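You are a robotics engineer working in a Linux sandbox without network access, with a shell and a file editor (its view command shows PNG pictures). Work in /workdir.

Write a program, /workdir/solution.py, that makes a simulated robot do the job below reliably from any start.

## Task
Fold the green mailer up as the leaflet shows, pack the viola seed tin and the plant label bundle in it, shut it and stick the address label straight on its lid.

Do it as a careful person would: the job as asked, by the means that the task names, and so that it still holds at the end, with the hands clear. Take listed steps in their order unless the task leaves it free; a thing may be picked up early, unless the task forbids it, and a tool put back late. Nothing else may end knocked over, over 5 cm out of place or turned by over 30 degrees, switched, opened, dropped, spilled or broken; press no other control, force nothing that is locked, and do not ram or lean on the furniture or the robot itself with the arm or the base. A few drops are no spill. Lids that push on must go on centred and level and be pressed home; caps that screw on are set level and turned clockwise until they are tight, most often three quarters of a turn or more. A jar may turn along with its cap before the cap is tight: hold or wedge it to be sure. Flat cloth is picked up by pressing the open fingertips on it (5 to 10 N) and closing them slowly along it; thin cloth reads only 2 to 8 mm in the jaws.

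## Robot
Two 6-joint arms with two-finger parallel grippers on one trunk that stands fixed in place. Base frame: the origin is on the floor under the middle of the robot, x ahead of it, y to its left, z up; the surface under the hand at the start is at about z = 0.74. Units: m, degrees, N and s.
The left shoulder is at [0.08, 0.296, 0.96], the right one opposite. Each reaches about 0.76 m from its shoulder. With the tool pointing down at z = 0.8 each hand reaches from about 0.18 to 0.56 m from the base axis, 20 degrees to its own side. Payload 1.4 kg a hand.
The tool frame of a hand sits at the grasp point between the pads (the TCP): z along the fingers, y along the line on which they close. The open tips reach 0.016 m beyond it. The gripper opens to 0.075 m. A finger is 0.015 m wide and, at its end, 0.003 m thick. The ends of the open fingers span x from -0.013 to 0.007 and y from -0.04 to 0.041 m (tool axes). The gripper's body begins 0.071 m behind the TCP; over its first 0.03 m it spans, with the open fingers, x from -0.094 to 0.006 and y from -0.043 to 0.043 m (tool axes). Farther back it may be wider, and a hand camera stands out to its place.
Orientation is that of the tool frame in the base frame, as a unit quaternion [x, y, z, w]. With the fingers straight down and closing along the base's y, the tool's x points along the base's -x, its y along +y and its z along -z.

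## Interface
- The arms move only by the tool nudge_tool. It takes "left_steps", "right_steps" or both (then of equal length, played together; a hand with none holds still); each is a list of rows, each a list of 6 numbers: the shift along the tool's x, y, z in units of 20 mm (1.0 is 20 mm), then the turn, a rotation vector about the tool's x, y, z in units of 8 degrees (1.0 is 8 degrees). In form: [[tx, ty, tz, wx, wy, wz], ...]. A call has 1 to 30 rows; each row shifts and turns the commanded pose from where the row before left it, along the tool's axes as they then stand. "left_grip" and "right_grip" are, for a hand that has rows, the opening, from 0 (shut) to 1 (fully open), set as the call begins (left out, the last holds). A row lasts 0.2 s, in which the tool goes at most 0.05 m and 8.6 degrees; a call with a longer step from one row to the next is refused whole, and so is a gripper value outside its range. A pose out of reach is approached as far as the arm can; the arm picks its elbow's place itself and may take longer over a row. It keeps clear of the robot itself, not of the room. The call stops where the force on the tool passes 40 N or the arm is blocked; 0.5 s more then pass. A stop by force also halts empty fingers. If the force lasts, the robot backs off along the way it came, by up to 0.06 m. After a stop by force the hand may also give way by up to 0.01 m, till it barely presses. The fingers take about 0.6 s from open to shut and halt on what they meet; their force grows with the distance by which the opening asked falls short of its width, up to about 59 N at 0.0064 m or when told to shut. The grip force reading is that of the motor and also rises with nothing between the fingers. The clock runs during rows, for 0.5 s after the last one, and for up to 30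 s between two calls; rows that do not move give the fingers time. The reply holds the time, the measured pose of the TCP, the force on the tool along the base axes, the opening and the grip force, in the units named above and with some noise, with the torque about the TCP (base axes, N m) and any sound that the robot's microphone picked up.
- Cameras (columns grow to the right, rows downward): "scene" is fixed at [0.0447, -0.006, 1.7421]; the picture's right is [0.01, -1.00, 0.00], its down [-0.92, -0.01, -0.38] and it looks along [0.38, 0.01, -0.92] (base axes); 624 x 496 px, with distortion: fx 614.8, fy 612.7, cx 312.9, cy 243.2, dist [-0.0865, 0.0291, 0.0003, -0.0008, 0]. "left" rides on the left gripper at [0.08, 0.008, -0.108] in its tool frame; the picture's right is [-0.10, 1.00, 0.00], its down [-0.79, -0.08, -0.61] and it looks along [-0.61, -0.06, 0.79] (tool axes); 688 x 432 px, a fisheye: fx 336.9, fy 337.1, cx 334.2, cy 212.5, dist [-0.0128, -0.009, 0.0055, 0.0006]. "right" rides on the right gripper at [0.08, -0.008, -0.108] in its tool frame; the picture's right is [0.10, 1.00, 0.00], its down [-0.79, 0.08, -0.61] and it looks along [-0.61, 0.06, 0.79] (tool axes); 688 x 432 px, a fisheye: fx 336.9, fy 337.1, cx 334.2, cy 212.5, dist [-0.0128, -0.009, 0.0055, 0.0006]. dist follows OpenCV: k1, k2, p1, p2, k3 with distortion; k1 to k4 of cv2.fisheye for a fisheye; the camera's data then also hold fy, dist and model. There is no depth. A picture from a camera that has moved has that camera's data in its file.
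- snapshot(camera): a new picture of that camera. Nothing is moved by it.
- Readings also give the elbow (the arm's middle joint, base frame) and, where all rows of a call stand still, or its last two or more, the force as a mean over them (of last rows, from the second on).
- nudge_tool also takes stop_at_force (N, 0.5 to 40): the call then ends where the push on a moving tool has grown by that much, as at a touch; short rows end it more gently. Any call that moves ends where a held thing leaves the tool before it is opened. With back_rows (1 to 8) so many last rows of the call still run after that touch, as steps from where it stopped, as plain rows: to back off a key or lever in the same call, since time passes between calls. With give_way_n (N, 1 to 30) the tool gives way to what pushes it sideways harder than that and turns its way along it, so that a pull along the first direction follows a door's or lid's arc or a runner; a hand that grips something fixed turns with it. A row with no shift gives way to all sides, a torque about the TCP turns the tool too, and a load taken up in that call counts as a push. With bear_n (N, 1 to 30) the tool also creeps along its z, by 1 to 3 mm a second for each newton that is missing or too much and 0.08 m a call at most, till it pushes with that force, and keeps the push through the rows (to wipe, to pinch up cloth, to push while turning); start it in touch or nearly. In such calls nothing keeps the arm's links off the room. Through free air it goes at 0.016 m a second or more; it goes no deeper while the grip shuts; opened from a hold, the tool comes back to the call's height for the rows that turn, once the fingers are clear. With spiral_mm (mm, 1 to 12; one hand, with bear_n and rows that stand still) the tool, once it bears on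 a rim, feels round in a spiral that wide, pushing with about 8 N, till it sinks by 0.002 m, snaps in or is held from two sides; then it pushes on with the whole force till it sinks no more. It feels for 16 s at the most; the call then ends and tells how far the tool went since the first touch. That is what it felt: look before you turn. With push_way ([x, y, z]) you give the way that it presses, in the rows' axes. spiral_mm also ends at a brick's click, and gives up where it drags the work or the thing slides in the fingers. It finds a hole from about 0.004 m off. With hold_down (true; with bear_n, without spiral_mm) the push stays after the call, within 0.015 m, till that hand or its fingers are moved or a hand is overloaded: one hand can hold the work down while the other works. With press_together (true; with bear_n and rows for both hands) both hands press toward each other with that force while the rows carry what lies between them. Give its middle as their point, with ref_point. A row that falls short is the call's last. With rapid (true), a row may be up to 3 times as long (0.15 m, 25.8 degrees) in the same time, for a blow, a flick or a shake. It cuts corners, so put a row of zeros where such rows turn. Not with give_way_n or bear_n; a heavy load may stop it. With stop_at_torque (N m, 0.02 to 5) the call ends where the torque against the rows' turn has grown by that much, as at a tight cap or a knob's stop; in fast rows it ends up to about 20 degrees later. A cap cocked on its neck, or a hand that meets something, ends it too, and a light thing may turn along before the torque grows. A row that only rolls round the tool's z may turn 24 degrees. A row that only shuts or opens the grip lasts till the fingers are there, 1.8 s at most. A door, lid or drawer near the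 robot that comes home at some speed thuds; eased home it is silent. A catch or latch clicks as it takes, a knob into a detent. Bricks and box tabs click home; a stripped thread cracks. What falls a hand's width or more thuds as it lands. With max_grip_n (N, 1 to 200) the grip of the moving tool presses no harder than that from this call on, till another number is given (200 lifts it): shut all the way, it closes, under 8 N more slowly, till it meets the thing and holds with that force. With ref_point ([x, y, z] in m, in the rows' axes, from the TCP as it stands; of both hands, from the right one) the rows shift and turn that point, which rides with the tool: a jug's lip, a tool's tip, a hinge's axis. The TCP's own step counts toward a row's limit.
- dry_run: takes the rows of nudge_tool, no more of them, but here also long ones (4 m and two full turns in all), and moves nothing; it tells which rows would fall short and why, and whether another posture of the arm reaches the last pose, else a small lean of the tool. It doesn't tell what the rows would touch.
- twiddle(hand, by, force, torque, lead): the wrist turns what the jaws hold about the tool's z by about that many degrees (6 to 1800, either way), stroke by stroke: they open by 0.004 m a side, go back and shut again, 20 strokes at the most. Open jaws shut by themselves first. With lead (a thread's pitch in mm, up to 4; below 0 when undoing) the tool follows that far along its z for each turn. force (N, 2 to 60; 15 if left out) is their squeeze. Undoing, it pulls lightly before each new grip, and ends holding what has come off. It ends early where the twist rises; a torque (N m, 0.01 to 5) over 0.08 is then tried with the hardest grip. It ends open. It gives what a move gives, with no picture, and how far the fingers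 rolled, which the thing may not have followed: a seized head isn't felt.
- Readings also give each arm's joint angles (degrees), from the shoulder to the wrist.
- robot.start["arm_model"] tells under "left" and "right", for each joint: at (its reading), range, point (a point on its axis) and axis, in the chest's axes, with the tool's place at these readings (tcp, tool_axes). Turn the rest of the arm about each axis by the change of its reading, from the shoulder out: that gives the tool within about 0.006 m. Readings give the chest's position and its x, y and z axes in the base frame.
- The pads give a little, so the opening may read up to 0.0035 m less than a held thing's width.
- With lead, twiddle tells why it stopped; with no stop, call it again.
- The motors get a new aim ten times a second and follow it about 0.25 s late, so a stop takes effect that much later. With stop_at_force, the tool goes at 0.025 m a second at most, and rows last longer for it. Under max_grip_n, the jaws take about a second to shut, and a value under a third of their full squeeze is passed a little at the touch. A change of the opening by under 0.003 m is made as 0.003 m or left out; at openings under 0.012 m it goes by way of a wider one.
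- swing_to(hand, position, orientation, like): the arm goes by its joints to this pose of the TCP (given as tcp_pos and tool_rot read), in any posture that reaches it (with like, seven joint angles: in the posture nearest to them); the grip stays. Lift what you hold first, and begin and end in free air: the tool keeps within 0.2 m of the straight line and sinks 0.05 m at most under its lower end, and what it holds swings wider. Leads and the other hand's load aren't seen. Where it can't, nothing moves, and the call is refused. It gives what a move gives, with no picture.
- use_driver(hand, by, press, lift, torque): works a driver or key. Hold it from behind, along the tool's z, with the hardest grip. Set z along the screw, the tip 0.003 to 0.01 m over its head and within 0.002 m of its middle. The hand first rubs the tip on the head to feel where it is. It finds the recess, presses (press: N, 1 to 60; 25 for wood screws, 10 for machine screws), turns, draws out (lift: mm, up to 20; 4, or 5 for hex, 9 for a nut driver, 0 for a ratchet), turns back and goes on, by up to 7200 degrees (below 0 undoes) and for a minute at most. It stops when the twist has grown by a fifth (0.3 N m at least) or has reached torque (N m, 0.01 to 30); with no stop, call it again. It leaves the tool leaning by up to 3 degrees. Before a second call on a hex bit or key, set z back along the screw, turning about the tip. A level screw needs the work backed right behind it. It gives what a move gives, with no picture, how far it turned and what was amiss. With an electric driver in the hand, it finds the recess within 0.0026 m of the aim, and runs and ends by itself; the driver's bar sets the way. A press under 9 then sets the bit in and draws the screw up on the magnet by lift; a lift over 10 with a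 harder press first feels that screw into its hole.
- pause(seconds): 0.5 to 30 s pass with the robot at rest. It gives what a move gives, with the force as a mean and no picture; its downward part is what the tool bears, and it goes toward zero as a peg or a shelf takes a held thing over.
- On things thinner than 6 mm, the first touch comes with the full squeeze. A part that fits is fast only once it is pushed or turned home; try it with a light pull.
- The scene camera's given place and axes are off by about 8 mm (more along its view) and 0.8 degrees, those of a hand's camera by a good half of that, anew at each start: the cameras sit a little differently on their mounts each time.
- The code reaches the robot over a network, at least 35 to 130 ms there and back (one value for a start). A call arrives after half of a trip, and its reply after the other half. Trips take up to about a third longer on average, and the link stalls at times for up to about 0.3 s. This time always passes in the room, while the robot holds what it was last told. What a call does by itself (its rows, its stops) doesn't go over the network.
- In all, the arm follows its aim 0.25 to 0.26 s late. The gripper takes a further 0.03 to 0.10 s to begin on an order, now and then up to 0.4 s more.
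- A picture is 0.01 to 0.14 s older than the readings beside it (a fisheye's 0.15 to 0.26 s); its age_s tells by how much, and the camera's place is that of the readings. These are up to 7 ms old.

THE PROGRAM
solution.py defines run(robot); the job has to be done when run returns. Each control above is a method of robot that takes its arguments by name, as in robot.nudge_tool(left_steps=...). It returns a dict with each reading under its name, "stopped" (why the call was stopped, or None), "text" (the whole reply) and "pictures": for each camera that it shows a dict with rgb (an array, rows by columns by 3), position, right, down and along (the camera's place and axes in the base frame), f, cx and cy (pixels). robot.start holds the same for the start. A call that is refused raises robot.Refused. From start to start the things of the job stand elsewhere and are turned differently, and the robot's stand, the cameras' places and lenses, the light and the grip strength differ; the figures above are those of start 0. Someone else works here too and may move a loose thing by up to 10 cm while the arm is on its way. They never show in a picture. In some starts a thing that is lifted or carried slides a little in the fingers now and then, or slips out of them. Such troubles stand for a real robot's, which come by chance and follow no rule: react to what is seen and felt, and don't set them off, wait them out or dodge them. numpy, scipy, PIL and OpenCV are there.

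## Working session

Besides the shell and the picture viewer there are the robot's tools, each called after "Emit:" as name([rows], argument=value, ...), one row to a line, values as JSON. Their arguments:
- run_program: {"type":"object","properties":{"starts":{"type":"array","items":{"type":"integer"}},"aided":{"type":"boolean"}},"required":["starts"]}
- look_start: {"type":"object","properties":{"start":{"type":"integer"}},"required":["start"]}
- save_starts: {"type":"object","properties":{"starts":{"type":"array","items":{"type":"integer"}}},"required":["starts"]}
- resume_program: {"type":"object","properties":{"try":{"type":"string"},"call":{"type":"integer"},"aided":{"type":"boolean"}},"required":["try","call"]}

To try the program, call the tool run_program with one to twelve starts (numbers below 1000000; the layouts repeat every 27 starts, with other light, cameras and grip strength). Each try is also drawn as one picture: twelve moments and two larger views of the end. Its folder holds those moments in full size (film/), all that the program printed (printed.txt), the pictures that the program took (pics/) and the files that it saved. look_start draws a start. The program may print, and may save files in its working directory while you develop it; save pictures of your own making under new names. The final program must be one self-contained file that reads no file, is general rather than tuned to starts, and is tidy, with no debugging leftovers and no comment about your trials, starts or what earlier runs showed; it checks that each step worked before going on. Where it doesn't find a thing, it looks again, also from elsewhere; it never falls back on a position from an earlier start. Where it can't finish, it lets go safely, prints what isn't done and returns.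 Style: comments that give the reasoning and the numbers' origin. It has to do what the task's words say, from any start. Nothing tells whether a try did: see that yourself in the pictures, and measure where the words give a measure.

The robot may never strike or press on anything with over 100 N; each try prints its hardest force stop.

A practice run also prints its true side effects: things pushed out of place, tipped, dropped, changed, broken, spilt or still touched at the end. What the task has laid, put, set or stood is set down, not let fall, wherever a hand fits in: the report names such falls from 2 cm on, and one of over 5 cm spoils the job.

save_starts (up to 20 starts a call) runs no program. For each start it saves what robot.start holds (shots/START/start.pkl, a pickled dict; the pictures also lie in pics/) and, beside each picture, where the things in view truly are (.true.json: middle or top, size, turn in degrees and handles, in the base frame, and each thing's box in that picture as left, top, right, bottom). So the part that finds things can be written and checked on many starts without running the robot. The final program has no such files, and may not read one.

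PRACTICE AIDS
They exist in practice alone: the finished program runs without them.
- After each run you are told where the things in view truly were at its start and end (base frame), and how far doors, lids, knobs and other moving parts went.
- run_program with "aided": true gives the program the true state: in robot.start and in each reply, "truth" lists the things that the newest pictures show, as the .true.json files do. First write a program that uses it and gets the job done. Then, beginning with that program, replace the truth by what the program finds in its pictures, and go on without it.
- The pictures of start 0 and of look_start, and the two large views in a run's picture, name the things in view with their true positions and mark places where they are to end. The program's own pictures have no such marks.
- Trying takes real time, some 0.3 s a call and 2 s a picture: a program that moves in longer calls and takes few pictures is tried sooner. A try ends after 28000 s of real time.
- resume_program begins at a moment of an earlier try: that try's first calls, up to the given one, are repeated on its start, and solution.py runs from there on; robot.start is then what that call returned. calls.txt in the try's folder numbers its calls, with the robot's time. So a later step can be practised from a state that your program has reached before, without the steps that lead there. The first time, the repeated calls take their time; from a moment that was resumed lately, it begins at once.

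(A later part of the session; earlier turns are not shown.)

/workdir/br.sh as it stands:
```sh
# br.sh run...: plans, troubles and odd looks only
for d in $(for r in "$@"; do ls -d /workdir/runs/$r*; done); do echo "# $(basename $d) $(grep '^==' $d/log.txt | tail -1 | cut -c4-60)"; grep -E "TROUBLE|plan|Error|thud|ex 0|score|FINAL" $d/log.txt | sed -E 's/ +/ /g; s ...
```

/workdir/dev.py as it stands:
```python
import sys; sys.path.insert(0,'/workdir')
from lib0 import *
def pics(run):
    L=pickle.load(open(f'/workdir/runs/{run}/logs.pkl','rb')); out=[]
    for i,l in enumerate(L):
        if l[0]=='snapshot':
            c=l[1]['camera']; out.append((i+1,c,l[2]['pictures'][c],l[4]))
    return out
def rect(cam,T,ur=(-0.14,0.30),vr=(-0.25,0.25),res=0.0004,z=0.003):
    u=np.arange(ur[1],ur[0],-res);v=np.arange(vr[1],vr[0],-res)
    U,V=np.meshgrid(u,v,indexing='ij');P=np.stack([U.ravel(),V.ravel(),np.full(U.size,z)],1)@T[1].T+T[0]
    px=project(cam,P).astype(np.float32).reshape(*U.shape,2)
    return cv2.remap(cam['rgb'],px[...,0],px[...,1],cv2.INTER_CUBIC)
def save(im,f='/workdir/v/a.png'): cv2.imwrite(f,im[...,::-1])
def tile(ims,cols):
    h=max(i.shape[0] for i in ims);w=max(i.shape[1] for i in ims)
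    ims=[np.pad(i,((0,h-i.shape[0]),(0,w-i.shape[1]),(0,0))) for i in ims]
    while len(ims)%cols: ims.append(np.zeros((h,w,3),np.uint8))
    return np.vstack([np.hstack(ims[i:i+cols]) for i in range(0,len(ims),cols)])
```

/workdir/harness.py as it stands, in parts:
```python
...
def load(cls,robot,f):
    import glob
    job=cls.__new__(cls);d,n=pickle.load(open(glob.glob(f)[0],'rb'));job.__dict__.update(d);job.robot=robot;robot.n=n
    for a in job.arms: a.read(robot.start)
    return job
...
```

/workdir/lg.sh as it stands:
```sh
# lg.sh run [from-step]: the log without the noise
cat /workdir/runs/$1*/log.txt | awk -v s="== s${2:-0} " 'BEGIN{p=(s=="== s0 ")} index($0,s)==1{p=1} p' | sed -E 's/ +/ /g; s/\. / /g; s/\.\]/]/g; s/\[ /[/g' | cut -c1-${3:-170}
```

```bash
cd /workdir; ls -la --time-style=full-iso runs/106_start24 | head -20; tail -3 runs/106_start24/printed.txt; tail -3 runs/106_start24/calls.txt; cat runs/106_start24/log.txt | tail; dmesg 2>/dev/null | tail -5; cat /sys/fs/cgroup/memory.events /sys/fs/cgroup/memory.max /sys/fs/cgroup/memory.peak 2>/dev/null; free -m; sh br.sh 106
```

```text
total 10128
drwxr-xr-x   4 agent agent    4096 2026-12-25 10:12:24.157643461 +0000 .
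drwxr-xr-x 155 agent agent    4096 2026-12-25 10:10:58.329639358 +0000 ..
-rw-r--r--   1 agent agent    1155 1970-01-01 00:00:00.000000000 +0000 calls.txt
drwxr-xr-x   2 agent agent    4096 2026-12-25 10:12:24.141643460 +0000 film
-rw-r--r--   1 agent agent 1416292 1970-01-01 00:00:00.000000000 +0000 film.png
-rw-r--r--   1 agent agent      76 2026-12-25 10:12:00.581642334 +0000 log.txt
drwxr-xr-x   2 agent agent    4096 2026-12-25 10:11:44.873923038 +0000 pics
-rw-r--r--   1 agent agent       0 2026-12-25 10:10:20.878455365 +0000 printed.txt
-rw-r--r--   1 agent agent 8924260 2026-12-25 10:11:58.357642228 +0000 s1.ck
-rw-r--r--   1 agent agent     102 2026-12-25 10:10:20.561936434 +0000 solution.py
57 69.1 s snapshot
58 72.3 s nudge_tool
59 72.4 s snapshot
== s1 lift the back wall call 59 clock 72.3
   plan [389.  43. -34.] card=5
               total        used        free      shared  buff/cache   available
Mem:            3984         374        2594          13        1258        3610
Swap:              0           0           0
# 106_start13 s14 stick on the label call 520 clock 994.2
 plan [360 183 -5] Rj2=19
 plan -> [380 30 12]
 plan [380 46 11] Lj5=2 Lchest=6
 plan -> [400 -30 8]
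 plan [401 -22 9] Llid=2 Rj5=4
 plan [410 -25 9] Rroom=2
376 score 0.79 [6.2 -4.8 0 ] | d [-1 -2] -1 L[-3 -11 101][0 -1 -1]g42.5
 plan [424 -28 8] Llid=7
 plan -> [410 -45 20]
409 score 0.82 [0.4 -2 0 ] | d [-2 -0] 0 L[-22 -6 98][-1 -1 1]g27.2
 plan [410 -47 21] Lj5=4
 plan -> [400 0 0]
 plan [392 -9 -1] Rj2=4 Rj3=2
 plan -> [380 -45 0]
 plan [377 -42 -1] Rchest=3
529 score 0.80 [-1 3 0] -0.6 | d [-1 0] 0 R[-18 18 114][-4 -1 -1]g0.5
552 LOOK [376 -41 -1] l=88 rlw=90 lwt=82 rwt=82 liw=98 riw=98 ex 0.76
553 score 0.82 [1 0.5 0 ] -0.6 lwt=77 liw=102 riw=88 rwt=91 l=92 | d [-1 -1] 0 
# 106_start15 s2 fold the back wall call 101 clock 162.2
 plan [368 144 -21] Rroom=25
 plan -> [310 120 4] for [310 120 0]
66 LOOK [323 121 -2] llw=-4 ex 0.85
 plan [329 122 -5] Lj3=5 Lj5=9 Lchest=12
 plan -> [410 195 20]
 plan [407 187 15] Lj3=2 Lj5=9
125 TROUBLE fold the back wall: a move stopped in row 30 (right hand): the arm was blocked.
145 LOOK [407 197 15] fw=7 bw=90 l=89 tf=-25 lfe=76 rfe=52 lbe=33 rbe=-31 llw=16 rlw=29 low=92 row=86 lwt=4 rwt=-8 liw=19 riw=-15 POSE [48.9 60.5 -40.
 plan [407 197 15] Lj5=9
 plan -> [340 -150 -12] for [380 -180 0]
153 LOOK [316 -93 9] l=91 lbe=35 low=98 rwt=-11 riw=-18 POSE [23.3 76.7 -98.4] ERR bw=89(54) l=91(-78) tf=-23(58) lfe=75(1) rfe=52(1) rbe=-30(-6) rlw=
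 plan -> [380 -180 0]
160 LOOK [341 -115 16] l=107 tf=-21 low=90 row=81 rwt=-14 riw=-21 POSE [42.8 99.1 -73.9] ERR fw=8(0) bw=87(55) l=107(-74) tf=-21(58) lfe=75(1) rfe=53(
 plan [341 -115 16] Lchest=30
 plan -> [380 -180 0]
167 LOOK [370 -171 -2] lbe=29 low=96 lwt=8 liw=22 POSE [76.3 50.8 -87.4] ERR fw=7(0) bw=90(56) l=106(-79) tf=-21(58) rfe=51(1) rbe=-31(-6) rlw=31(1) r
 plan [370 -171 -2] Lj5=4
171 LOOK [366 -141 19] fw=3 l=96 tf=-18 rfe=49 llw=12 low=100 row=85 POSE [72.8 81.1 -66.1] ERR bw=92(56) l=96(-79) tf=-18(58) lfe=74(1) rfe=49(1) rbe
171 TROUBLE fold the back wall: the mailer was not under the hand.
191 LOOK [351 -138 18] l=93 lbe=21 lwt=14 liw=28 POSE [56.9 85.3 -66.2] ERR bw=92(56) l=93(-79) tf=-17(58) rfe=50(1) rbe=-30(-6) llw=12(20) rlw=27(1) 
 plan [351 -138 18] Lchest=28
 plan -> [380 -195 4]
198 LOOK [361 -152 21] rfe=53 rbe=-37 rlw=27 low=92 row=76 lwt=18 liw=34 POSE [68.9 85.3 -55.4] ERR bw=92(56) l=91(-79) tf=-20(58) rfe=53(1) lbe=20(-4
 plan [361 -152 21] Lchest=25
 plan -> [380 -195 4]
205 LOOK [355 -159 4] fw=6 l=99 lfe=73 lwt=22 rwt=-21 liw=38 riw=-26 POSE [63.9 81.4 -70 ] ERR fw=6(-0) bw=89(56) l=99(-80) tf=-19(58) rfe=54(1) lbe=1
 plan [355 -159 4] Lj5=3 Lchest=10
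 plan -> [380 -195 4]
212 LOOK [370 -186 11] fw=2 l=104 lbe=15 low=88 POSE [79 56.1 -62.4] ERR bw=91(56) l=104(-80) tf=-19(58) rfe=52(1) rbe=-37(-6) llw=14(20) rlw=28(1) ro
 plan [370 -186 11] Lchest=11
216 LOOK [355 -159 6] fw=5 bw=85 rlw=30 lwt=26 liw=41 POSE [64.3 82.8 -67.7] ERR bw=85(56) l=102(-80) tf=-18(58) rfe=54(1) rbe=-37(-6) llw=13(20) rlw=
216 TROUBLE fold the back wall: the mailer was not under the hand.
235 LOOK [348 -161 6] fw=23 bw=63 l=120 tf=-2 lfe=23 rfe=45 lbe=76 rbe=-24 llw=7 rlw=76 low=93 row=25 lwt=17 rwt=-2 liw=48 riw=-40 POSE [57.3 82 -67.1
 plan [348 -161 6] Lj5=2 Lchest=16
 plan -> [360 -195 -4]
242 LOOK [346 -169 8] fw=19 bw=60 l=123 lfe=19 POSE [56.7 75.5 -64.8] ERR fw=19(0) l=123(-80) tf=-2(58) rfe=43(1) lbe=77(-4) llw=6(20) rlw=77(1) row=2
 plan [346 -169 8] Lj5=2 Lchest=19
 plan -> [360 -195 -4]
249 LOOK [340 -172 2] fw=16 tf=-5 lfe=14 rfe=41 llw=4 low=89 POSE [50.5 72.5 -70.3] ERR fw=16(0) l=124(-80) tf=-5(58) rfe=41(1) lbe=79(-4) llw=4(20) r
 plan [340 -172 2] Lj5=3 Lchest=15
 plan -> [350 -195 -8]
256 LOOK [337 -174 3] bw=54 l=127 lbe=82 row=23 lwt=19 POSE [47.6 71.2 -69.7] ERR fw=16(0) l=127(-80) tf=-6(58) lfe=14(1) rfe=39(1) llw=2(20) rlw=76(1
 plan [337 -174 3] Lj5=3 Lchest=17
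260 LOOK [342 -157 2] bw=57 l=118 low=81 POSE [52.7 87.5 -70.2] ERR fw=16(0) l=118(-80) tf=-5(58) rfe=39(1) rbe=-24(-6) llw=4(20) rlw=77(1) row=21(0) 
266 TROUBLE fold the back wall: a move stopped in row 3 (left hand): the held thing left the tool.
286 LOOK [339 -160 2] fw=8 bw=47 l=126 tf=31 lfe=53 rfe=82 lbe=95 rbe=-20 llw=51 rlw=15 low=103 row=15 lwt=1 rwt=2 liw=45 riw=-24 POSE [49 86.4 -67.9]
 plan [339 -160 2] Lj5=2 Lchest=16
 plan -> [350 -195 -4]
293 LOOK [331 -181 -2] fw=-4 l=131 lfe=47 rfe=88 rlw=12 rwt=-3 riw=-29 POSE [41.8 66.1 -72.2] ERR bw=47(66) l=131(-89) tf=31(58) rfe=88(1) lbe=94(-5) 
 plan [331 -181 -2] Lj5=3 Lchest=14
 plan -> [350 -195 -4]
300 LOOK [334 -191 2] fw=-7 rfe=91 rlw=15 row=20 rwt=-6 riw=-33 POSE [44.4 56.4 -68.1] ERR fw=-7(0) bw=45(66) l=133(-89) tf=31(58) rfe=91(1) lbe=94(-5
 plan [334 -191 2] Lchest=18
 plan -> [340 -150 -4] for [350 -150 -4]
307 LOOK [331 -176 3] fw=-10 bw=42 lfe=42 low=100 POSE [41.2 68.5 -66.5] ERR fw=-10(0) bw=42(62) l=132(-88) tf=30(56) lfe=42(1) rfe=92(1) rbe=-19(-6) 
 plan [331 -176 3] Lchest=21
311 LOOK [331 -146 -2] l=125 low=96 riw=-31 POSE [41.5 98.1 -71.8] ERR fw=-9(0) bw=40(62) tf=30(56) lfe=42(1) rfe=89(1) rbe=-19(-6) llw=53(20) rlw=14(
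311 TROUBLE fold the back wall: the mailer was not under the hand.
# 106_start16 s14 stick on the label call 592 clock 1125.3
 plan [238 49 9] Lchest=24
 plan -> [290 -30 8]
81 LOOK [292 -23 10] fw=-3 rbe=3 llw=46 ex 0.76
86 LOOK [292 -24 10] ex 0.79
 plan [289 -24 10] Lj2=3 Lchest=47
 plan -> [370 30 12]
 plan [370 24 12] Lchest=9
 plan [369 24 13] Llid=3 Rj5=2 Rroom=13 Rmotor=12
 plan -> [370 -30 -8]
 plan [376 -28 -6] Rlid=6
 plan [389 -27 -5] Rroom=20
 plan -> [370 30 16]
 plan [378 28 14] Lchest=10
 plan -> [390 0 -4]
 plan [396 -0 -3] Rchest=4 Rroom=17
 plan -> [430 15 16]
 plan [426 17 13] Lroom=2 Lmotor=4
 plan [435 20 13] Rroom=17
 plan -> [400 105 -4]
 plan [393 104 -4] card=12 Llid=4
 plan -> [390 15 4]
422 score 0.79 [5.4 -3.2 0 ] | d [-0 -3] 0 L[-2 -11 104][0 -1 2]g42.2
 plan [389 13 4] Llid=12
 plan -> [430 -30 24]
455 score 0.79 [-0.8 -10 0 ] | d [-6 -4] 0 L[-15 -28 92][7 -23 -5]g27.4
 plan [426 -32 23] Lj5=4
 plan -> [400 0 0]
 plan [388 -3 -3] Lroom=10 Lmotor=36
 plan -> [380 0 16]
 plan [374 -8 16] Lchest=5 Rj2=21 Rj3=14
 plan -> [400 0 -4]
 plan [394 -4 -4] Rj2=5 Rj3=3
 plan -> [380 30 4]
601 score 0.78 [3.5 0.5 -0 ] 3.1 | d [1 -3] 0 L[-24 180 128][-1 0 0]g33.7 R[-14 19 115][0 0 0]g0.3
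625 LOOK [381 27 3] l=88 tf=88 rlw=90 rwt=82 riw=98 ex 0.77
626 score 0.80 [3 0.5 0 ] 0.9 riw=88 rlw=100 rwt=91 l=92 | d [1 -3] 0 
# 106_start18 s14 stick on the label call 539 clock 1049.0
 plan [363 22 10] Lchest=12
 plan -> [410 0 12]
 plan [401 3 13] Llid=2 Rj5=3 Rmotor=4
 plan -> [380 30 12]
 plan [387 29 12] Llid=3
 plan [398 27 10] Rroom=3
 plan [402 27 10] Rj2=2 Rj3=4
 plan -> [420 30 0]
 plan [436 32 1] Llid=6
 plan -> [400 -30 12]
408 score 0.78 [8.5 -1.3 0 ] | d [1 0] 0 L[-2 -10 103][1 0 2]g42.5
 plan [400 -34 11] Llid=12
 plan -> [400 -60 28]
 plan [403 -65 28] Lchest=5
442 score 0.82 [0.3 -7 0 ] | d [3 -5] -3 L[-23 -2 88][-2 3 -9]g27.2 R[-62 180 122][3 0 2]g29.9
 plan [408 -69 26] Lj5=4
 plan -> [400 0 4]
 plan [392 -3 -1] Rj2=2
548 score 0.78 [2 -0.5 -0 ] -0.3 | d [-2 2] 0 R[-15 20 117][0 1 1]g0.3
571 LOOK [395 -2 -2] l=88 rlw=90 rwt=82 riw=98 ex 0.75
572 score 0.83 [2 0.5 0 ] 0.0 riw=88 l=91 rwt=92 | d [-2 2] 0 
# 106_start19 s14 stick on the label call 558 clock 1092.4
 plan [364 1 -17] card=3 Rroom=26
 plan -> [310 -15 -4]
 plan [327 -15 -9] Lj5=5 Lchest=7 Rchest=4
 plan -> [360 -30 -4]
 plan [359 -31 -5] Lj5=4
 plan [360 -30 -5] Lroom=6
 plan -> [380 -75 -12]
 plan [398 -74 -9] Rroom=8
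 plan -> [420 -30 -24]
 plan [427 -32 -23] Lj3=5
 plan -> [390 -15 -8]
 plan [401 -13 -12] Rchest=9
 plan -> [430 -30 -12]
 plan [450 -31 -11] Llid=5
 plan -> [400 -30 4]
414 score 0.79 [5.9 -4.2 0 ] | d [-1 -1] 0 L[-3 -11 103][0 -1 1]g42.3
 plan [397 -27 4] Llid=12
 plan -> [410 -45 24]
 plan [409 -47 24] Lchest=4
447 score 0.75 [2.6 2.9 0 ] fw=89 | d [-0 -0] 0 L[-22 -6 97][-1 -1 0]g27.3
 plan [410 -47 24] Lj5=4
 plan -> [400 15 4]
 plan [397 6 2] Lj2=6 Lj3=4
 plan -> [380 -30 -4]
 plan [388 -35 -4] Rchest=3
567 score 0.80 [4 -3 -0] -0.6 | d [-1 -0] 0 R[-15 18 114][0 -1 -1]g0.3
590 LOOK [388 -35 -5] rlw=90 rwt=82 riw=98 ex 0.76
591 score 0.81 [5 -3 0] -0.6 rlw=100 riw=88 rwt=92 | d [-1 -0] 0 
# 106_start20 s14 stick on the label call 595 clock 1115.6
74 LOOK [356 -18 -11] fw=-3 rlw=42 ex 0.83
79 LOOK [355 -18 -11] ex 0.84
 plan [352 -16 -11] Rchest=17
 plan -> [400 30 -8]
 plan [397 27 -9] Lj5=4 Lroom=9 Rlid=2
 plan -> [380 -45 -16]
 plan [388 -44 -16] Lj5=2 Rlid=2
 plan [400 -43 -16] Rchest=6 Rroom=10
 plan -> [400 0 0]
 plan [409 -1 -1] Lroom=4
 plan -> [380 -30 -8]
 plan [402 -29 -8] Rroom=17
 plan -> [420 45 12]
 plan [419 44 13] card=3 Llid=3
 plan -> [400 -30 12]
414 TROUBLE pack the seed tin: the viola seed tin slipped from the jaws.
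451 score 0.79 [7 -1.2 0 ] | d [3 -1] -1 L[-1 -11 103][1 -1 2]g42.2
 plan [399 -28 11] Llid=13
 plan -> [400 -60 28]
 plan [399 -62 28] Lchest=4 Llid=2
484 score 0.73 [2.4 -1.1 0 ] | d [0 -2] 0 L[-22 -6 99][0 -1 2]g27.4 R[-61 184 121][1 0 1]g30.3
 plan [400 -61 28] Lj5=4
 plan -> [400 0 4]
 plan [396 4 -0] Rj2=7 Rj3=3
 plan -> [380 -30 0]
623 TROUBLE stick on the label: the address label could not be made out from close by.
669 TROUBLE stick on the label: the address label could not be made out from close by.
715 TROUBLE stick on the label: the address label could not be made out from close by.
761 TROUBLE stick on the label: the address label could not be made out from close by.
# 106_start21 s14 stick on the label call 570 clock 1070.9
 plan [318 68 31] Lj2=7 Lj3=34 Lchest=51
 plan -> [400 60 16]
 plan [393 59 19] Lchest=5
 plan [391 59 20] Llid=3 Rj5=3 Rroom=16
 plan -> [370 30 -8]
 plan [379 31 -5] Lj5=3 Rlid=5
 plan [394 33 -4] Rroom=14
 plan -> [420 75 4]
 plan [431 76 4] Lmotor=11
 plan -> [430 105 12]
 plan [445 110 11] Rroom=3
351 LOOK [450 107 12] fw=92 row=7 rwt=3 riw=11 ex 0.83
400 score 0.78 [7.1 -2.8 0 ] | d [0 -1] 0 L[0 -10 103][3 0 2]g42.3
 plan [453 107 11] Llid=12
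 plan -> [430 -15 24]
433 score 0.77 [5.9 -2.7 0 ] | d [1 -0] 0 L[-15 -22 89][7 -17 -9]g27.3
 plan [434 -11 24] Lj5=4
 plan -> [400 15 4]
 plan [398 17 3] Lmotor=16
 plan -> [380 0 12]
 plan [381 1 12] Rj2=18 Rj3=11
 plan -> [390 0 -4]
 plan [393 -1 -4] Rj2=11 Rj3=7
 plan -> [370 30 4]
 plan [372 29 5] Rchest=2
579 score 0.80 [3.5 -2 -0 ] -0.6 | d [-1 0] 0 L[-13 180 127][-1 -1 -1]g33.5 R[-14 18 115][0 -1 -1]g0.3
602 LOOK [371 28 4] l=89 rlw=90 rwt=82 riw=98 ex 0.71
603 score 0.83 [4 -3 0] -1.4 riw=90 l=91 rwt=89 | d [-1 1] 0 
# 106_start22 s14 stick on the label call 532 clock 1017.4
 plan [373 -9 12] Lchest=8
 plan -> [400 -30 8]
 plan [398 -30 9] Lj5=2 Lchest=5 Rlid=6
 plan -> [380 30 12]
 plan [388 30 12] Llid=2
 plan [402 28 10] Lroom=4
 plan -> [390 -15 0]
 plan [406 -12 -0] Rroom=3
388 score 0.79 [6.7 -4.8 0 ] | d [-3 0] -1 L[-3 -9 106][-1 1 4]g42.5
 plan [410 -14 -0] Llid=10
 plan -> [420 -30 20]
421 score 0.79 [0.5 1 0 ] | d [-1 -2] -3 L[-23 -1 94][-2 4 -3]g27.4
 plan [416 -26 17] Lj5=4
 plan -> [400 0 0]
 plan [389 7 -3] Lj2=6 Lj3=4
 plan -> [370 30 4]
 plan [369 21 5] Rchest=4
 plan -> [400 0 0]
548 score 0.77 [3 -1.5 -0 ] 0.0 | d [-2 1] 0 R[-15 19 115][0 0 0]g0.4
571 LOOK [410 -6 0] l=85 rwt=82 riw=98 ERR l=85(91) ex 0.74
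571 TROUBLE stick on the label: the crease lid is at 85 degrees.
589 LOOK [409 -7 0] l=88 ex 0.68
600 LOOK [410 -5 0] ex 0.74
601 score 0.83 [2 -2.5 0 ] -0.3 l=92 rwt=91 riw=88 | d [-2 -0] 0 
# 106_start23 s14 stick on the label call 563 clock 1114.5
 plan [357 -56 16] card=3
 plan -> [350 -30 4]
85 LOOK [359 -29 4] POSE [4.1 0.8 -0.1] ex 0.84
 plan [355 -31 4] Lchest=5 Rroom=5
 plan -> [390 -15 8]
 plan [393 -17 7] Lroom=8 Rlid=6
 plan -> [380 -105 -16]
 plan [391 -96 -12] Rlid=4
 plan [402 -97 -12] Rroom=17
 plan -> [340 45 24] for [350 15 24]
 plan -> [350 15 24]
 plan [357 10 23] Lj2=2 Lchest=14 Lroom=4
 plan -> [380 -30 -4]
 plan [384 -26 -0] Lchest=6 Lroom=2
 plan -> [420 -15 0]
 plan [435 -14 -2] Rroom=12
 plan -> [390 75 -4]
 plan [385 81 -4] card=12
 plan -> [390 15 4]
432 score 0.77 [5.5 -0.7 0 ] | d [-2 -1] -1 L[-3 -9 102][0 1 1]g42.3
 plan [386 19 3] Llid=9
 plan -> [430 -30 20]
465 score 0.74 [4.2 4.4 0 ] fw=89 | d [-0 -2] 0 L[-20 -5 104][1 0 6]g27.3
 plan [428 -25 19] Lj5=3
 plan -> [400 0 0]
 plan [385 7 -3] Lj2=3
572 score 0.76 [1 0 -0] 0.3 | d [-1 -2] 0 L[-20 181 130][0 0 1]g34.5 R[-16 18 115][-1 -1 0]g0.3
595 LOOK [391 6 -3] l=87 tf=88 rlw=90 rwt=82 riw=98 ex 0.75
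596 score 0.81 [2 -2.5 0 ] 0.6 rlw=100 l=92 rwt=92 riw=88 | d [-1 -1] 0 
# 106_start24 s1 lift the back wall call 59 clock 72.3
 plan [389 43 -34] card=5
# 106_start25 s14 stick on the label call 588 clock 1138.2
 plan [321 -16 22] Lj2=2 Lchest=45
 plan -> [400 15 8]
 plan [387 10 11] Llid=2 Rj5=3 Rroom=6 Rmotor=13
 plan -> [400 -90 -20]
 plan [410 -84 -17] Rlid=4
128 TROUBLE fold the front wall: a move stopped in row 9 (right hand): the force on the tool passed its limit at 42 N (the readings are from after the
 plan [422 -84 -16] Rroom=16
 plan -> [420 0 -28]
 plan [429 -5 -28] Lj2=2 Lj3=8 Lroom=17 Lmotor=10
 plan -> [400 0 -4]
 plan [421 0 -8] Rroom=9
 plan -> [430 0 4]
 plan [445 3 2] Rroom=17
 plan -> [400 75 -4]
431 score 0.77 [7.9 -4.3 0 ] | d [2 1] 0 L[-1 -13 101][1 -3 -1]g42.4
 plan [402 67 -3] Llid=14
 plan -> [430 -30 20]
464 score 0.77 [1.6 3 0 ] | d [1 -0] 0 L[-17 -16 92][5 -11 -5]g27.3
 plan [430 -30 20] Lj5=4
 plan -> [400 0 0]
 plan [398 -3 -1] Rmotor=4
 plan -> [390 -15 -8]
 plan [392 -25 -7] Rj2=3 Rj3=2
 plan -> [370 30 4]
 plan [367 24 5] Rchest=4
 plan -> [410 0 0]
601 TROUBLE stick on the label: the right jaws shut on 12.0 mm.
640 TROUBLE stick on the label: the address label was not found.
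658 LOOK [417 -5 1] ex 0.80
678 TROUBLE stick on the label: the address label was not found.
716 TROUBLE stick on the label: the address label was not found.
# 106_start26 s13 shut the lid call 509 clock 972.5
 plan [279 177 -1] Lj3=2 Lj5=9 Lchest=39 Rchest=12
 plan -> [420 90 24]
 plan [411 88 20] Llid=2 Rj5=2 Rroom=16
 plan -> [380 60 -4]
 plan [392 59 -2] Lj5=3 Rlid=3
 plan [407 61 -2] Rroom=13
 plan -> [400 105 16]
 plan [419 106 13] Rroom=10
 plan -> [380 180 0]
 plan [385 172 1] Llid=2
399 score 0.78 [8.6 -2.2 0 ] | d [2 3] 1 L[-1 -9 102][1 1 0]g42.4
 plan [386 173 3] Llid=15
 plan -> [420 -15 20]
432 score 0.74 [3.9 -2.6 0 ] | d [2 1] -1 L[-20 -8 93][1 -3 -4]g27.2
 plan [424 -14 20] Lj5=4
 plan -> [400 0 0]
 plan [401 -1 -2] Rj2=13 Rj3=6
 plan -> [380 45 0]
542 TROUBLE shut the lid: the crease lid is at 53 degrees.
580 TROUBLE shut the lid: the crease lid is at 53 degrees.
618 TROUBLE shut the lid: the crease lid is at 53 degrees.
656 TROUBLE shut the lid: the crease lid is at 53 degrees.
694 TROUBLE shut the lid: the crease lid is at 53 degrees.
```

```bash
cd /workdir && cat fm.py pc.py | head -60; sh lg.sh 106_start15 1 150 | sed -n 1,32p; sed -n 100,128p runs/106_start15/calls.txt | tr '\n' ';'; ls runs/106_start15/film
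```

```text
"fm.py run:film-index ...: tile film frames"
import sys,glob
from dev import *
ims=[]
for a in sys.argv[1:]:
    r,i=a.split(':');d=glob.glob(f'/workdir/runs/{r}')[0];ims.append(cv2.imread(sorted(glob.glob(d+'/film/*.png'))[int(i)])[:,70:570,::-1])
save(tile(ims,3))
"pc.py run:n[:cam] ... tile the program's pictures of log call n (or the last before), cropped about the mailer"
import sys,glob,re,os,pickle
from dev import *
ims=[]
for a in sys.argv[1:]:
    r,n,*c=a.split(':');c=c[0] if c else 'scene'
    d=glob.glob(f'/workdir/runs/{r}*')[0];fs=sorted(glob.glob(f'{d}/pics/*_{c}.png'),key=lambda f:int(os.path.basename(f).split('_')[0]))
    ns=[m for name,k,_,m in pickle.load(open(d+'/logs.pkl','rb')) if name=='snapshot' and k['camera']==c]
    fs=fs[-len(ns):];i=max(i for i,m in enumerate(ns) if m<=int(n));im=cv2.imread(fs[i])[...,::-1];print(ns[i],os.path.basename(fs[i]),end='; ')
    ims.append(cv2.resize(im[90:450,110:530],None,fx=1.3,fy=1.3,interpolation=cv2.INTER_CUBIC) if c=='scene' else cv2.resize(im,(546,343)))
save(tile(ims,min(3,len(ims))))
== s1 lift the back wall call 59 clock 73.2
 plan [368 144 -21] Rroom=25
 plan -> [310 120 4] for [310 120 0]
66 LOOK [323 121 -2] llw=-4 ex 0.85
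70 LOOK [327 122 -4] POSE [3.6 1.3 -1.3]
76 edge7 llw=-0 | d [-4 -2] 1 L[189 96 12][-4 -2 0]g75.0 R[145 37 3][-3 0 0]g29.5
79 prised llw=92 | d [-3 -0] 1 L[190 45 66][-4 -17 4]g75.0 R[145 39 2][-3 1 -1]g29.5
82 LOOK [331 124 -4] llw=45 POSE [7 1.6 -1.4]
87 LOOK [331 123 -4] lbe=3 POSE [7 1.5 -1.4]
91 pinched llw=37 lbe=0 | d [-7 -2] 1 L[171 97 15][1 -1 1]g2.1 R[1 51 -4][-4 6 -7]g0.0
93 top l=3 llw=5 bw=92 | d [-6 -2] 1 L[39 105 113][0 3 -4]g2.5 R[1 51 -4][-3 6 -7]g0.0
101 LOOK [329 122 -5] bw=48 llw=30 POSE [4.5 0.9 -1.3]
== s2 fold the back wall call 101 clock 162.2
 plan [329 122 -5] Lj3=5 Lj5=9 Lchest=12
 plan -> [410 195 20]
108 LOOK [407 187 15] bw=43 l=-1 POSE [3.7 0.3 -1.2]
 plan [407 187 15] Lj3=2 Lj5=9
112 LOOK [406 189 15] POSE [3.4 1.3 -1.4]
117 pinched | d [-3 -1] 1 L[133 98 91][1 -1 3]g2.4 R[8 143 -3][-2 2 -6]g0.0
 ! 120 the left forearm leant on something, up to 7 N
 ! 121 the left forearm leant on something, up to 4 N
122 top rwt=55 riw=13 l=-138 rbe=-6 tf=99 rlw=6 llw=35 lbe=-6 row=-58 | d [-41 -31] 38 L[-28 103 56][27 5 13]g32.8 R[33 135 0][23 -7 -3]g0.0
 ! 123 the left forearm leant on something, up to 5 N
 ! 124 the left forearm leant on something, up to 17 N
 ! 124 stopped in row 7 (left hand): the held thing left the tool; the commanded pose is now the measured one
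 ! 125 the left forearm leant on something, up to 7 N
 ! 125 stopped in row 30 (right hand): the arm was blocked; the commanded pose is now the measured one
125 TROUBLE While trying to fold the back wall: a move stopped in row 30 (right hand): the arm was blocked.
145 LOOK [407 197 15] fw=7 bw=90 l=89 tf=-25 lfe=76 rfe=52 lbe=33 rbe=-31 llw=16 rlw=29 low=92 row=86 lwt=4 rwt=-8 liw=19 riw=-15 POSE [48.9 60.5 -40.
 plan [407 197 15] Lj5=9
 plan -> [340 -150 -12] for [380 -180 0]
153 LOOK [316 -93 9] l=91 lbe=35 low=98 rwt=-11 riw=-18 POSE [23.3 76.7 -98.4] ERR bw=89(54) l=91(-78) tf=-23(58) lfe=75(1) rfe=52(1) rbe=-30(-6) rlw=
100 162.5 s snapshot;101 162.6 s snapshot;102 171.6 s nudge_tool;103 173.2 s nudge_tool;104 178.7 s nudge_tool;105 182.1 s nudge_tool;106 182.2 s snapshot;107 182.3 s snapshot;108 182.5 s snapshot;109 185.9 s nudge_tool;110 188.3 s nudge_tool;111 188.4 s snapshot;112 188.5 s snapshot;113 191.2 s nudge_tool;114 193.4 s nudge_tool;115 195.5 s nudge_tool;116 197.1 s pause;117 197.2 s snapshot;118 204.4 s nudge_tool;119 211.2 s nudge_tool;120 217.9 s nudge_tool;121 218.7 s nudge_tool;122 218.9 s snapshot;123 239.6 s pause;124 242.6 s nudge_tool;125 249.7 s nudge_tool;126 251.1 s nudge_tool;127 253.8 s nudge_tool;128 254.8 s nudge_tool;00_0s.png
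01_34s.png
02_73s.png
03_121s.png
04_172s.png
05_254s.png
06_377s.png
07_432s.png
08_503s.png
09_546s.png
10_629s.png
11_664s.png
```

```bash
cd /workdir && python3 pc.py 106_start15:112 106_start15:117 106_start15:122; python3 - <<'E'
import pickle
L=pickle.load(open('/workdir/runs/106_start15/logs.pkl','rb'))
for name,k,r,n in L:
    if 113<=n<=121 and name!='snapshot': print(n,name,{a:(len(b) if isinstance(b,list) else b) for a,b in k.items()},r['left_joint angles'],r['left_finger_gap'],r['left_grip_force'],r['left_force'],r['right_force'])
E
```

```text
111 127_scene.png; 117 133_scene.png; 122 139_scene.png; 113 nudge_tool {'left_grip': 0.5466666666666666, 'left_steps': 9} [-25.8, 59.2, 0.0, 49.2, 86.8, 40.7, -55.9] 0.0412 0.0 [-4.9, -2.6, -1.3] [0.0, -2.9, 22.1]
114 nudge_tool {'left_steps': 8} [-18.6, 56.1, 0.0, 64.0, 66.3, 39.3, -45.4] 0.0412 0.1 [1.0, 0.8, -0.1] [-1.3, -2.4, 22.6]
115 nudge_tool {'left_grip': 0.0, 'max_grip_n': 22, 'left_steps': 5} [-18.4, 56.0, 0.0, 64.9, 65.3, 39.2, -44.7] 0.0139 0.0 [-1.5, -1.5, -0.1] [-0.9, -2.4, 22.5]
116 pause {'seconds': 1} [-18.4, 55.9, 0.0, 64.9, 65.3, 39.2, -44.7] 0.0024 22.9 [-0.3, 1.4, 0.8] [-0.9, -2.6, 21.9]
118 nudge_tool {'left_steps': 30} [-13.9, 0.2, 0.0, 171.0, -27.8, 51.5, -117.8] 0.0027 24.7 [-8.2, 6.7, 11.4] [-0.6, -2.4, 22.7]
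119 nudge_tool {'left_steps': 30} [-24.6, 36.8, 0.0, 120.1, 35.8, 41.0, -2.8] 0.0025 20.7 [1.4, 0.5, 5.2] [0.0, -2.4, 21.1]
120 nudge_tool {'left_steps': 30} [-34.6, 55.2, 0.0, 120.1, 61.8, 26.4, 108.8] 0.0328 19.8 [-0.7, -0.6, 7.9] [1.7, 1.3, 16.8]
121 nudge_tool {'left_steps': 1} [-34.6, 55.2, 0.0, 120.1, 61.8, 26.4, 108.8] 0.0328 19.8 [0.7, -0.8, 6.3] [1.8, 2.2, 15.6]
```

View /workdir/v/a.png

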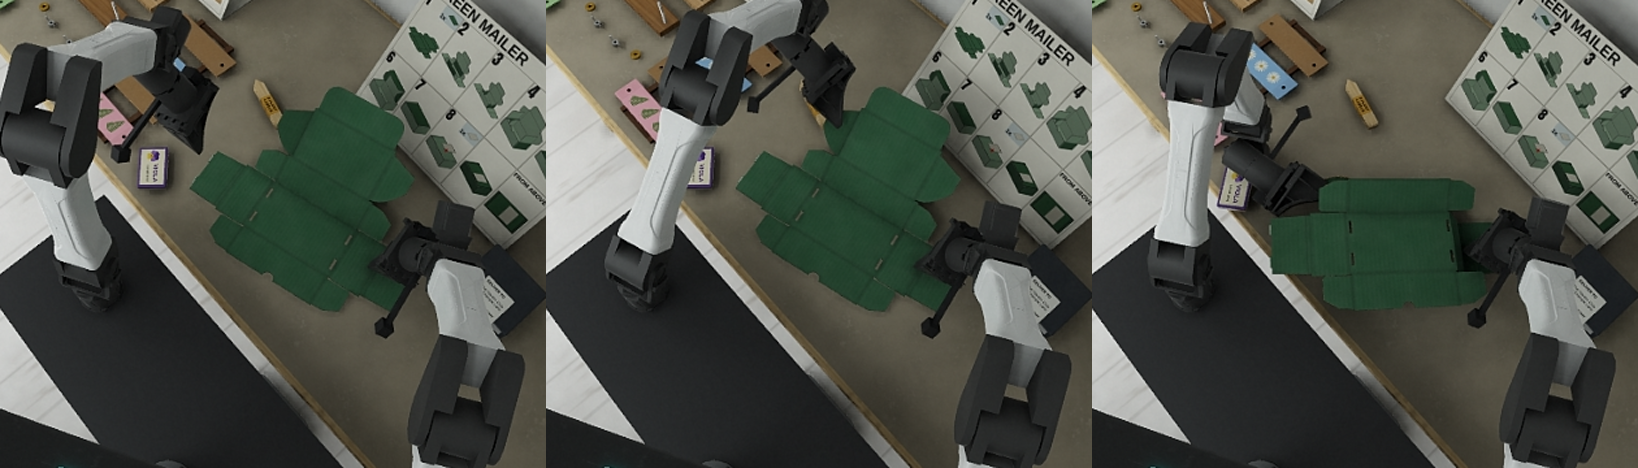

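```bash
cd /workdir && cat pl.py
```

```text
"offline planner test from the s1 checkpoints: pl.py run..."
from harness import *
import glob
from multiprocessing import Pool
class Off(Job):
    def notice(s,*a): pass
    def planned(s,n,pose,x):
        if n is None: s.out.append('>'+','.join(f'{v:.0f}' for v in pose))
        else: n.costs(pose[None],x);s.last=lacks(n,0)
    def ways_to_shift(s):
        def w(f): return lambda job,*a: f(job,*a) if isinstance(job,Rehearsal) else setattr(job,'mailer',Mailer(a[-1],job.mailer.angles))
        return [(w(f),*r) for f,*r in super().ways_to_shift()]
def simulate(f):
    j=Off.__new__(Off);j.__dict__.update(pickle.load(open(f,'rb'))[0]);j.out=[];t=time.time();p0=j.mailer.pose.round()
    for i in range(1,15):
        title,step,opts=j.steps()[i];kw={}
        if step is Job.pack: step,opts,kw=Packer.stow,[(opts[0][0],10)],dict(reaching_in=True)
        elif step is Job.label: step=Labeller.stick
        j.out.append(f'|{i}');args=j.place_for(step,opts,**kw)
        j.out.append((args[0].name[0].upper() if len(opts)>1 else '')+(f'({j.last})' if j.last else ''))
        r=Rehearsal(j,step,*args);j.mailer=Mailer(j.mailer.pose,r.mailer.angles);j.locked=r.locked
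        if step is Packer.stow:
            j.room.times_bare+=2*j.room.under(args[0],170,120);del j.room.places[args[0]]
    return f"{f.split('/')[-2][9:]} {p0} {''.join(j.out)} {time.time()-t:.0f}s"
if __name__=='__main__':
    print('\n'.join(Pool(2).map(simulate,[f for r in sys.argv[1:] for f in sorted(glob.glob(f'/workdir/runs/{r}*/s1.ck'))],1)))
```

```bash
cd /workdir && sh lg.sh 106_start26 11 150 | sed -n 1,32p; sh lg.sh 106_start25 14 150 | sed -n 1,16p; sh lg.sh 106_start20 8 150 | sed -n 1,16p
```

```text
== s11 fold the left wing call 473 clock 886.8
477 pinched rwt=94 riw=87 | d [-0 5] 0 R[-12 87 32][3 -2 2]g8.9
480 LOOK [399 1 -3] fw=92 rwt=82 riw=98
483 wing rwt=94 fw=89 riw=87 l=-6 llw=170 | d [-0 3] 0 L[50 48 121][11 2 5]g0.0 R[-15 89 29][-1 -2 -1]g8.9
491 LOOK [400 1 -3] l=-1 llw=103 rwt=82 riw=98 POSE [0.1 -3.8 0.1]
== s12 fold the right wing call 491 clock 929.9
495 pinched rwt=93 llw=87 | d [1 0] 0 L[-11 88 29][4 -1 -1]g8.7
498 LOOK [401 -1 -3] llw=103 rwt=82 ERR llw=103(87)
501 wing rwt=92 rlw=163 l=-7 llw=88 | d [-1 2] -1 L[-15 88 25][1 -3 -5]g8.7 R[47 50 121][9 3 6]g0.0
509 LOOK [401 -1 -2] fw=92 l=-3 llw=91 rlw=100 rwt=82
== s13 shut the lid call 509 clock 972.5
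 plan [401 -1 -2] Rj2=13 Rj3=6
 plan -> [380 45 0]
514 pinched rwt=92 fw=89 llw=88 | d [0 -1] 0 L[-14 88 30][1 -2 0]g8.7
522 LOOK [379 41 0] rwt=82
525 press rwt=92 rlw=96 tf=124 lwt=78 l=7 | d [0 1] 0 L[30 8 144][-10 3 -17]g39.7
527 43 l=19 bw=91 | d [-3 1] 0 L[1 7 128][14 2 5]g40.3
529 fork tf=136 l=31 | d [-7 -0] 1 L[-9 6 118][8 2 6]g28.7
531 60 l=46 | d [-7 -0] 1 L[-20 7 103][5 2 7]g28.7
533 in l=70 | d [-3 -1] 1 L[-28 6 77][3 1 2]g28.9
535 upright tf=119 l=59 | d [-3 -2] 1 L[-26 7 95][10 2 11]g35.9
537 pressed tf=113 l=87 bw=88 | d [8 -2] 2 L[-17 4 79][21 -1 13]g37.4
542 LOOK [373 38 1] bw=91 l=53 tf=81 rlw=99 lwt=82 rwt=82
542 TROUBLE While trying to shut the lid: the crease lid is at 53 degrees.
560 LOOK [372 37 1] llw=111 rlw=114 ERR llw=111(89) rlw=114(96)
563 press rwt=92 rlw=96 tf=74 lwt=78 riw=87 l=81 llw=89 | d [2 3] 0 L[-35 10 74][-11 5 -18]g39.9
565 43 tf=69 l=77 | d [2 3] 0 L[-36 9 79][-7 5 -10]g40.1
567 fork tf=78 l=70 | d [8 3] -2 L[-32 10 93][-10 6 -11]g27.9
569 60 l=73 | d [9 3] -2 L[-35 11 86][-9 6 -9]g27.9
571 in l=82 | d [10 3] -2 L[-38 10 68][-7 5 -6]g28.1
573 upright tf=74 | d [10 2] -2 L[-41 10 76][-5 6 -7]g34.2
575 pressed tf=49 l=86 | d [10 2] -2 L[-43 8 68][-5 3 2]g34.0
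== s14 stick on the label call 588 clock 1138.2
 plan [367 24 5] Rchest=4
 plan -> [410 0 0]
595 LOOK [418 -5 1] tf=88 rlw=90
601 pinched rwt=91 l=91 riw=88 | d [-0 2] 0 R[34 345 77][-3 2 0]g12.0
601 TROUBLE While trying to stick on the label: the right jaws shut on 12.0 mm.
620 LOOK [417 -5 1] rwt=82 riw=98
640 TROUBLE While trying to stick on the label: the address label was not found.
658 LOOK [417 -5 1] ex 0.80
678 TROUBLE While trying to stick on the label: the address label was not found.
696 LOOK [417 -5 1] fw=92
716 TROUBLE While trying to stick on the label: the address label was not found.
== s8 pack the seed tin call 389 clock 739.3
 plan [419 44 13] card=3 Llid=3
 plan -> [400 -30 12]
394 pinched fw=89 | d [-4 0] 0 L[-16 91 29][-1 2 -1]g8.8
402 LOOK [396 -29 11] fw=92
407 gripped | d [-1 0] 0 L[64 384 6][-2 1 -1]g54.4
 ! 408 stopped in row 13 (left hand): the held thing left the tool; the commanded pose is now the measured one
412 above fw=89 | d [-1 -0] 0 L[-3 -10 86][0 0 -1]g0.0
414 seated | d [-1 -0] 0 L[15 -8 14][0 2 -1]g0.0
414 TROUBLE While trying to pack the seed tin: the viola seed tin slipped from the jaws.
433 LOOK [395 -29 11] fw=92
438 gripped | d [-0 -1] 0 L[18 309 5][-1 0 -2]g54.4
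442 above fw=89 | d [-0 -1] 0 L[-4 -9 84][-2 1 -2]g54.4
444 seated | d [-0 -1] 0 L[12 -9 16][-3 1 0]g54.4
447 pushed | d [3 -1] 0 L[16 -10 18][0 0 -1]g42.2
451 score 0.79 [7 -1.2 0 ] | d [3 -1] -1 L[-1 -11 103][1 -1 2]g42.2
```

```bash
cd /workdir && python3 pc.py 106_start26:525 106_start26:529 106_start26:533 106_start26:535 106_start26:537 106_start26:542; for r in 13 16 18 19 20 21 22 23 25; do sh lg.sh 106_start$r 13 100 | grep -E "^[0-9]+ (press|43|fork|60|in|upright|pressed) " | head -7 | sed -E 's/^[0-9]+ //; s/(rwt|riw|lwt|liw|rlw|llw|fw|bw)=-?[0-9]+ ?//g; s/\| d \[[^]]*\] -?[0-9]+//; s/g[0-9.]+$//' | tr '\n' '|'; echo; done
```

```text
525 550_scene.png; 529 554_scene.png; 533 558_scene.png; 535 560_scene.png; 537 562_scene.png; 540 565_scene.png; press l=10 tf=120  R[31 7 146][-9 3 -14]|43 l=24 tf=116  R[-2 7 126][11 3 3]|fork l=38 tf=128  R[-14 7 115][3 2 2]|60 l=56 tf=123  R[-28 7 97][-3 2 0]|in l=76 tf=116  R[-36 7 70][-5 2 -5]|upright l=80 tf=98  R[-40 8 75][-4 4 -8]|pressed l=91 tf=88  R[-42 7 60][-4 3 -7]|
press tf=116 l=13  L[27 6 149][-11 2 -10]|43 tf=113 l=25  L[-4 5 130][8 1 6]|fork tf=116 l=47  L[-20 7 114][-5 2 0]|60 tf=112 l=61  L[-30 7 96][-6 2 -2]|in tf=106 l=78  L[-33 7 72][-3 3 -5]|upright tf=98  L[-36 7 76][0 3 -7]|pressed tf=88 l=91  L[-39 6 61][0 1 -6]|
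press tf=116 l=16  R[25 6 147][-11 2 -12]|43 l=26  R[-5 6 127][8 1 4]|fork l=35 tf=128  R[-13 6 120][3 1 6]|60 l=50 tf=125  R[-25 6 104][-1 1 6]|in l=73 tf=117  R[-33 5 75][-3 0 -1]|upright l=79 tf=99  R[-38 8 77][-2 3 -6]|pressed l=91 tf=88  R[-41 6 60][-2 1 -6]|
press tf=116 l=13  R[27 7 148][-9 3 -11]|43 tf=112 l=26  R[-5 6 129][8 2 5]|fork l=49  R[-21 8 112][-6 3 -1]|60 tf=106 l=63  R[-32 8 94][-7 3 -4]|in tf=99 l=78  R[-34 7 71][-4 2 -5]|upright  R[-37 7 76][-1 2 -7]|pressed tf=88 l=91  R[-40 5 61][-2 1 -6]|
press l=20 tf=116  R[19 7 143][-13 3 -14]|43 l=29 tf=112  R[-8 6 126][6 2 3]|fork l=49  R[-21 7 111][-4 2 -1]|60 l=62 tf=108  R[-30 7 94][-4 2 -3]|in l=78 tf=102  R[-36 7 70][-4 2 -4]|upright tf=98  R[-36 7 77][0 2 -6]|pressed l=91 tf=88  R[-39 5 60][-1 1 -6]|
press tf=123 l=11  L[35 7 150][-6 2 -11]|43 tf=120 l=22  L[1 7 128][14 3 5]|fork tf=132 l=35  L[-12 7 119][6 2 6]|60 tf=126 l=55  L[-28 7 98][-3 3 2]|in tf=120 l=77  L[-37 7 71][-6 2 -4]|upright tf=98 l=81  L[-40 8 75][-4 4 -8]|pressed tf=88 l=91  L[-43 7 60][-5 2 -6]|
press l=12 tf=120  L[31 7 149][-9 3 -11]|43 l=27 tf=112  L[-6 7 127][7 3 4]|fork l=40 tf=127  L[-16 7 117][1 2 4]|60 l=58 tf=122  L[-29 7 97][-4 3 1]|in l=78 tf=115  L[-35 5 71][-4 0 -5]|upright l=81 tf=97  L[-39 7 76][-3 2 -7]|pressed l=92 tf=88  L[-42 5 61][-3 1 -5]|
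press l=13 tf=116  L[28 10 151][-13 5 -10]|43 l=26  L[-5 8 128][7 3 4]|fork l=49  L[-20 9 113][-5 4 -1]|60 l=63 tf=112  L[-30 9 94][-6 5 -4]|in l=79 tf=106  L[-35 8 71][-5 3 -5]|upright l=82 tf=96  L[-36 8 75][0 3 -8]|pressed l=91 tf=88  L[-39 6 61][0 1 -5]|
press l=9 tf=123  L[32 6 146][-7 1 -15]|43 l=25 tf=116  L[-3 6 127][10 1 3]|fork l=36 tf=133  L[-13 6 117][4 1 4]|60 l=53 tf=130  L[-27 6 100][-1 1 4]|in l=76 tf=124  L[-35 6 72][-4 1 -4]|upright l=81 tf=98  L[-40 7 75][-4 2 -8]|pressed l=91 tf=88  L[-43 5 60][-4 1 -6]|
```

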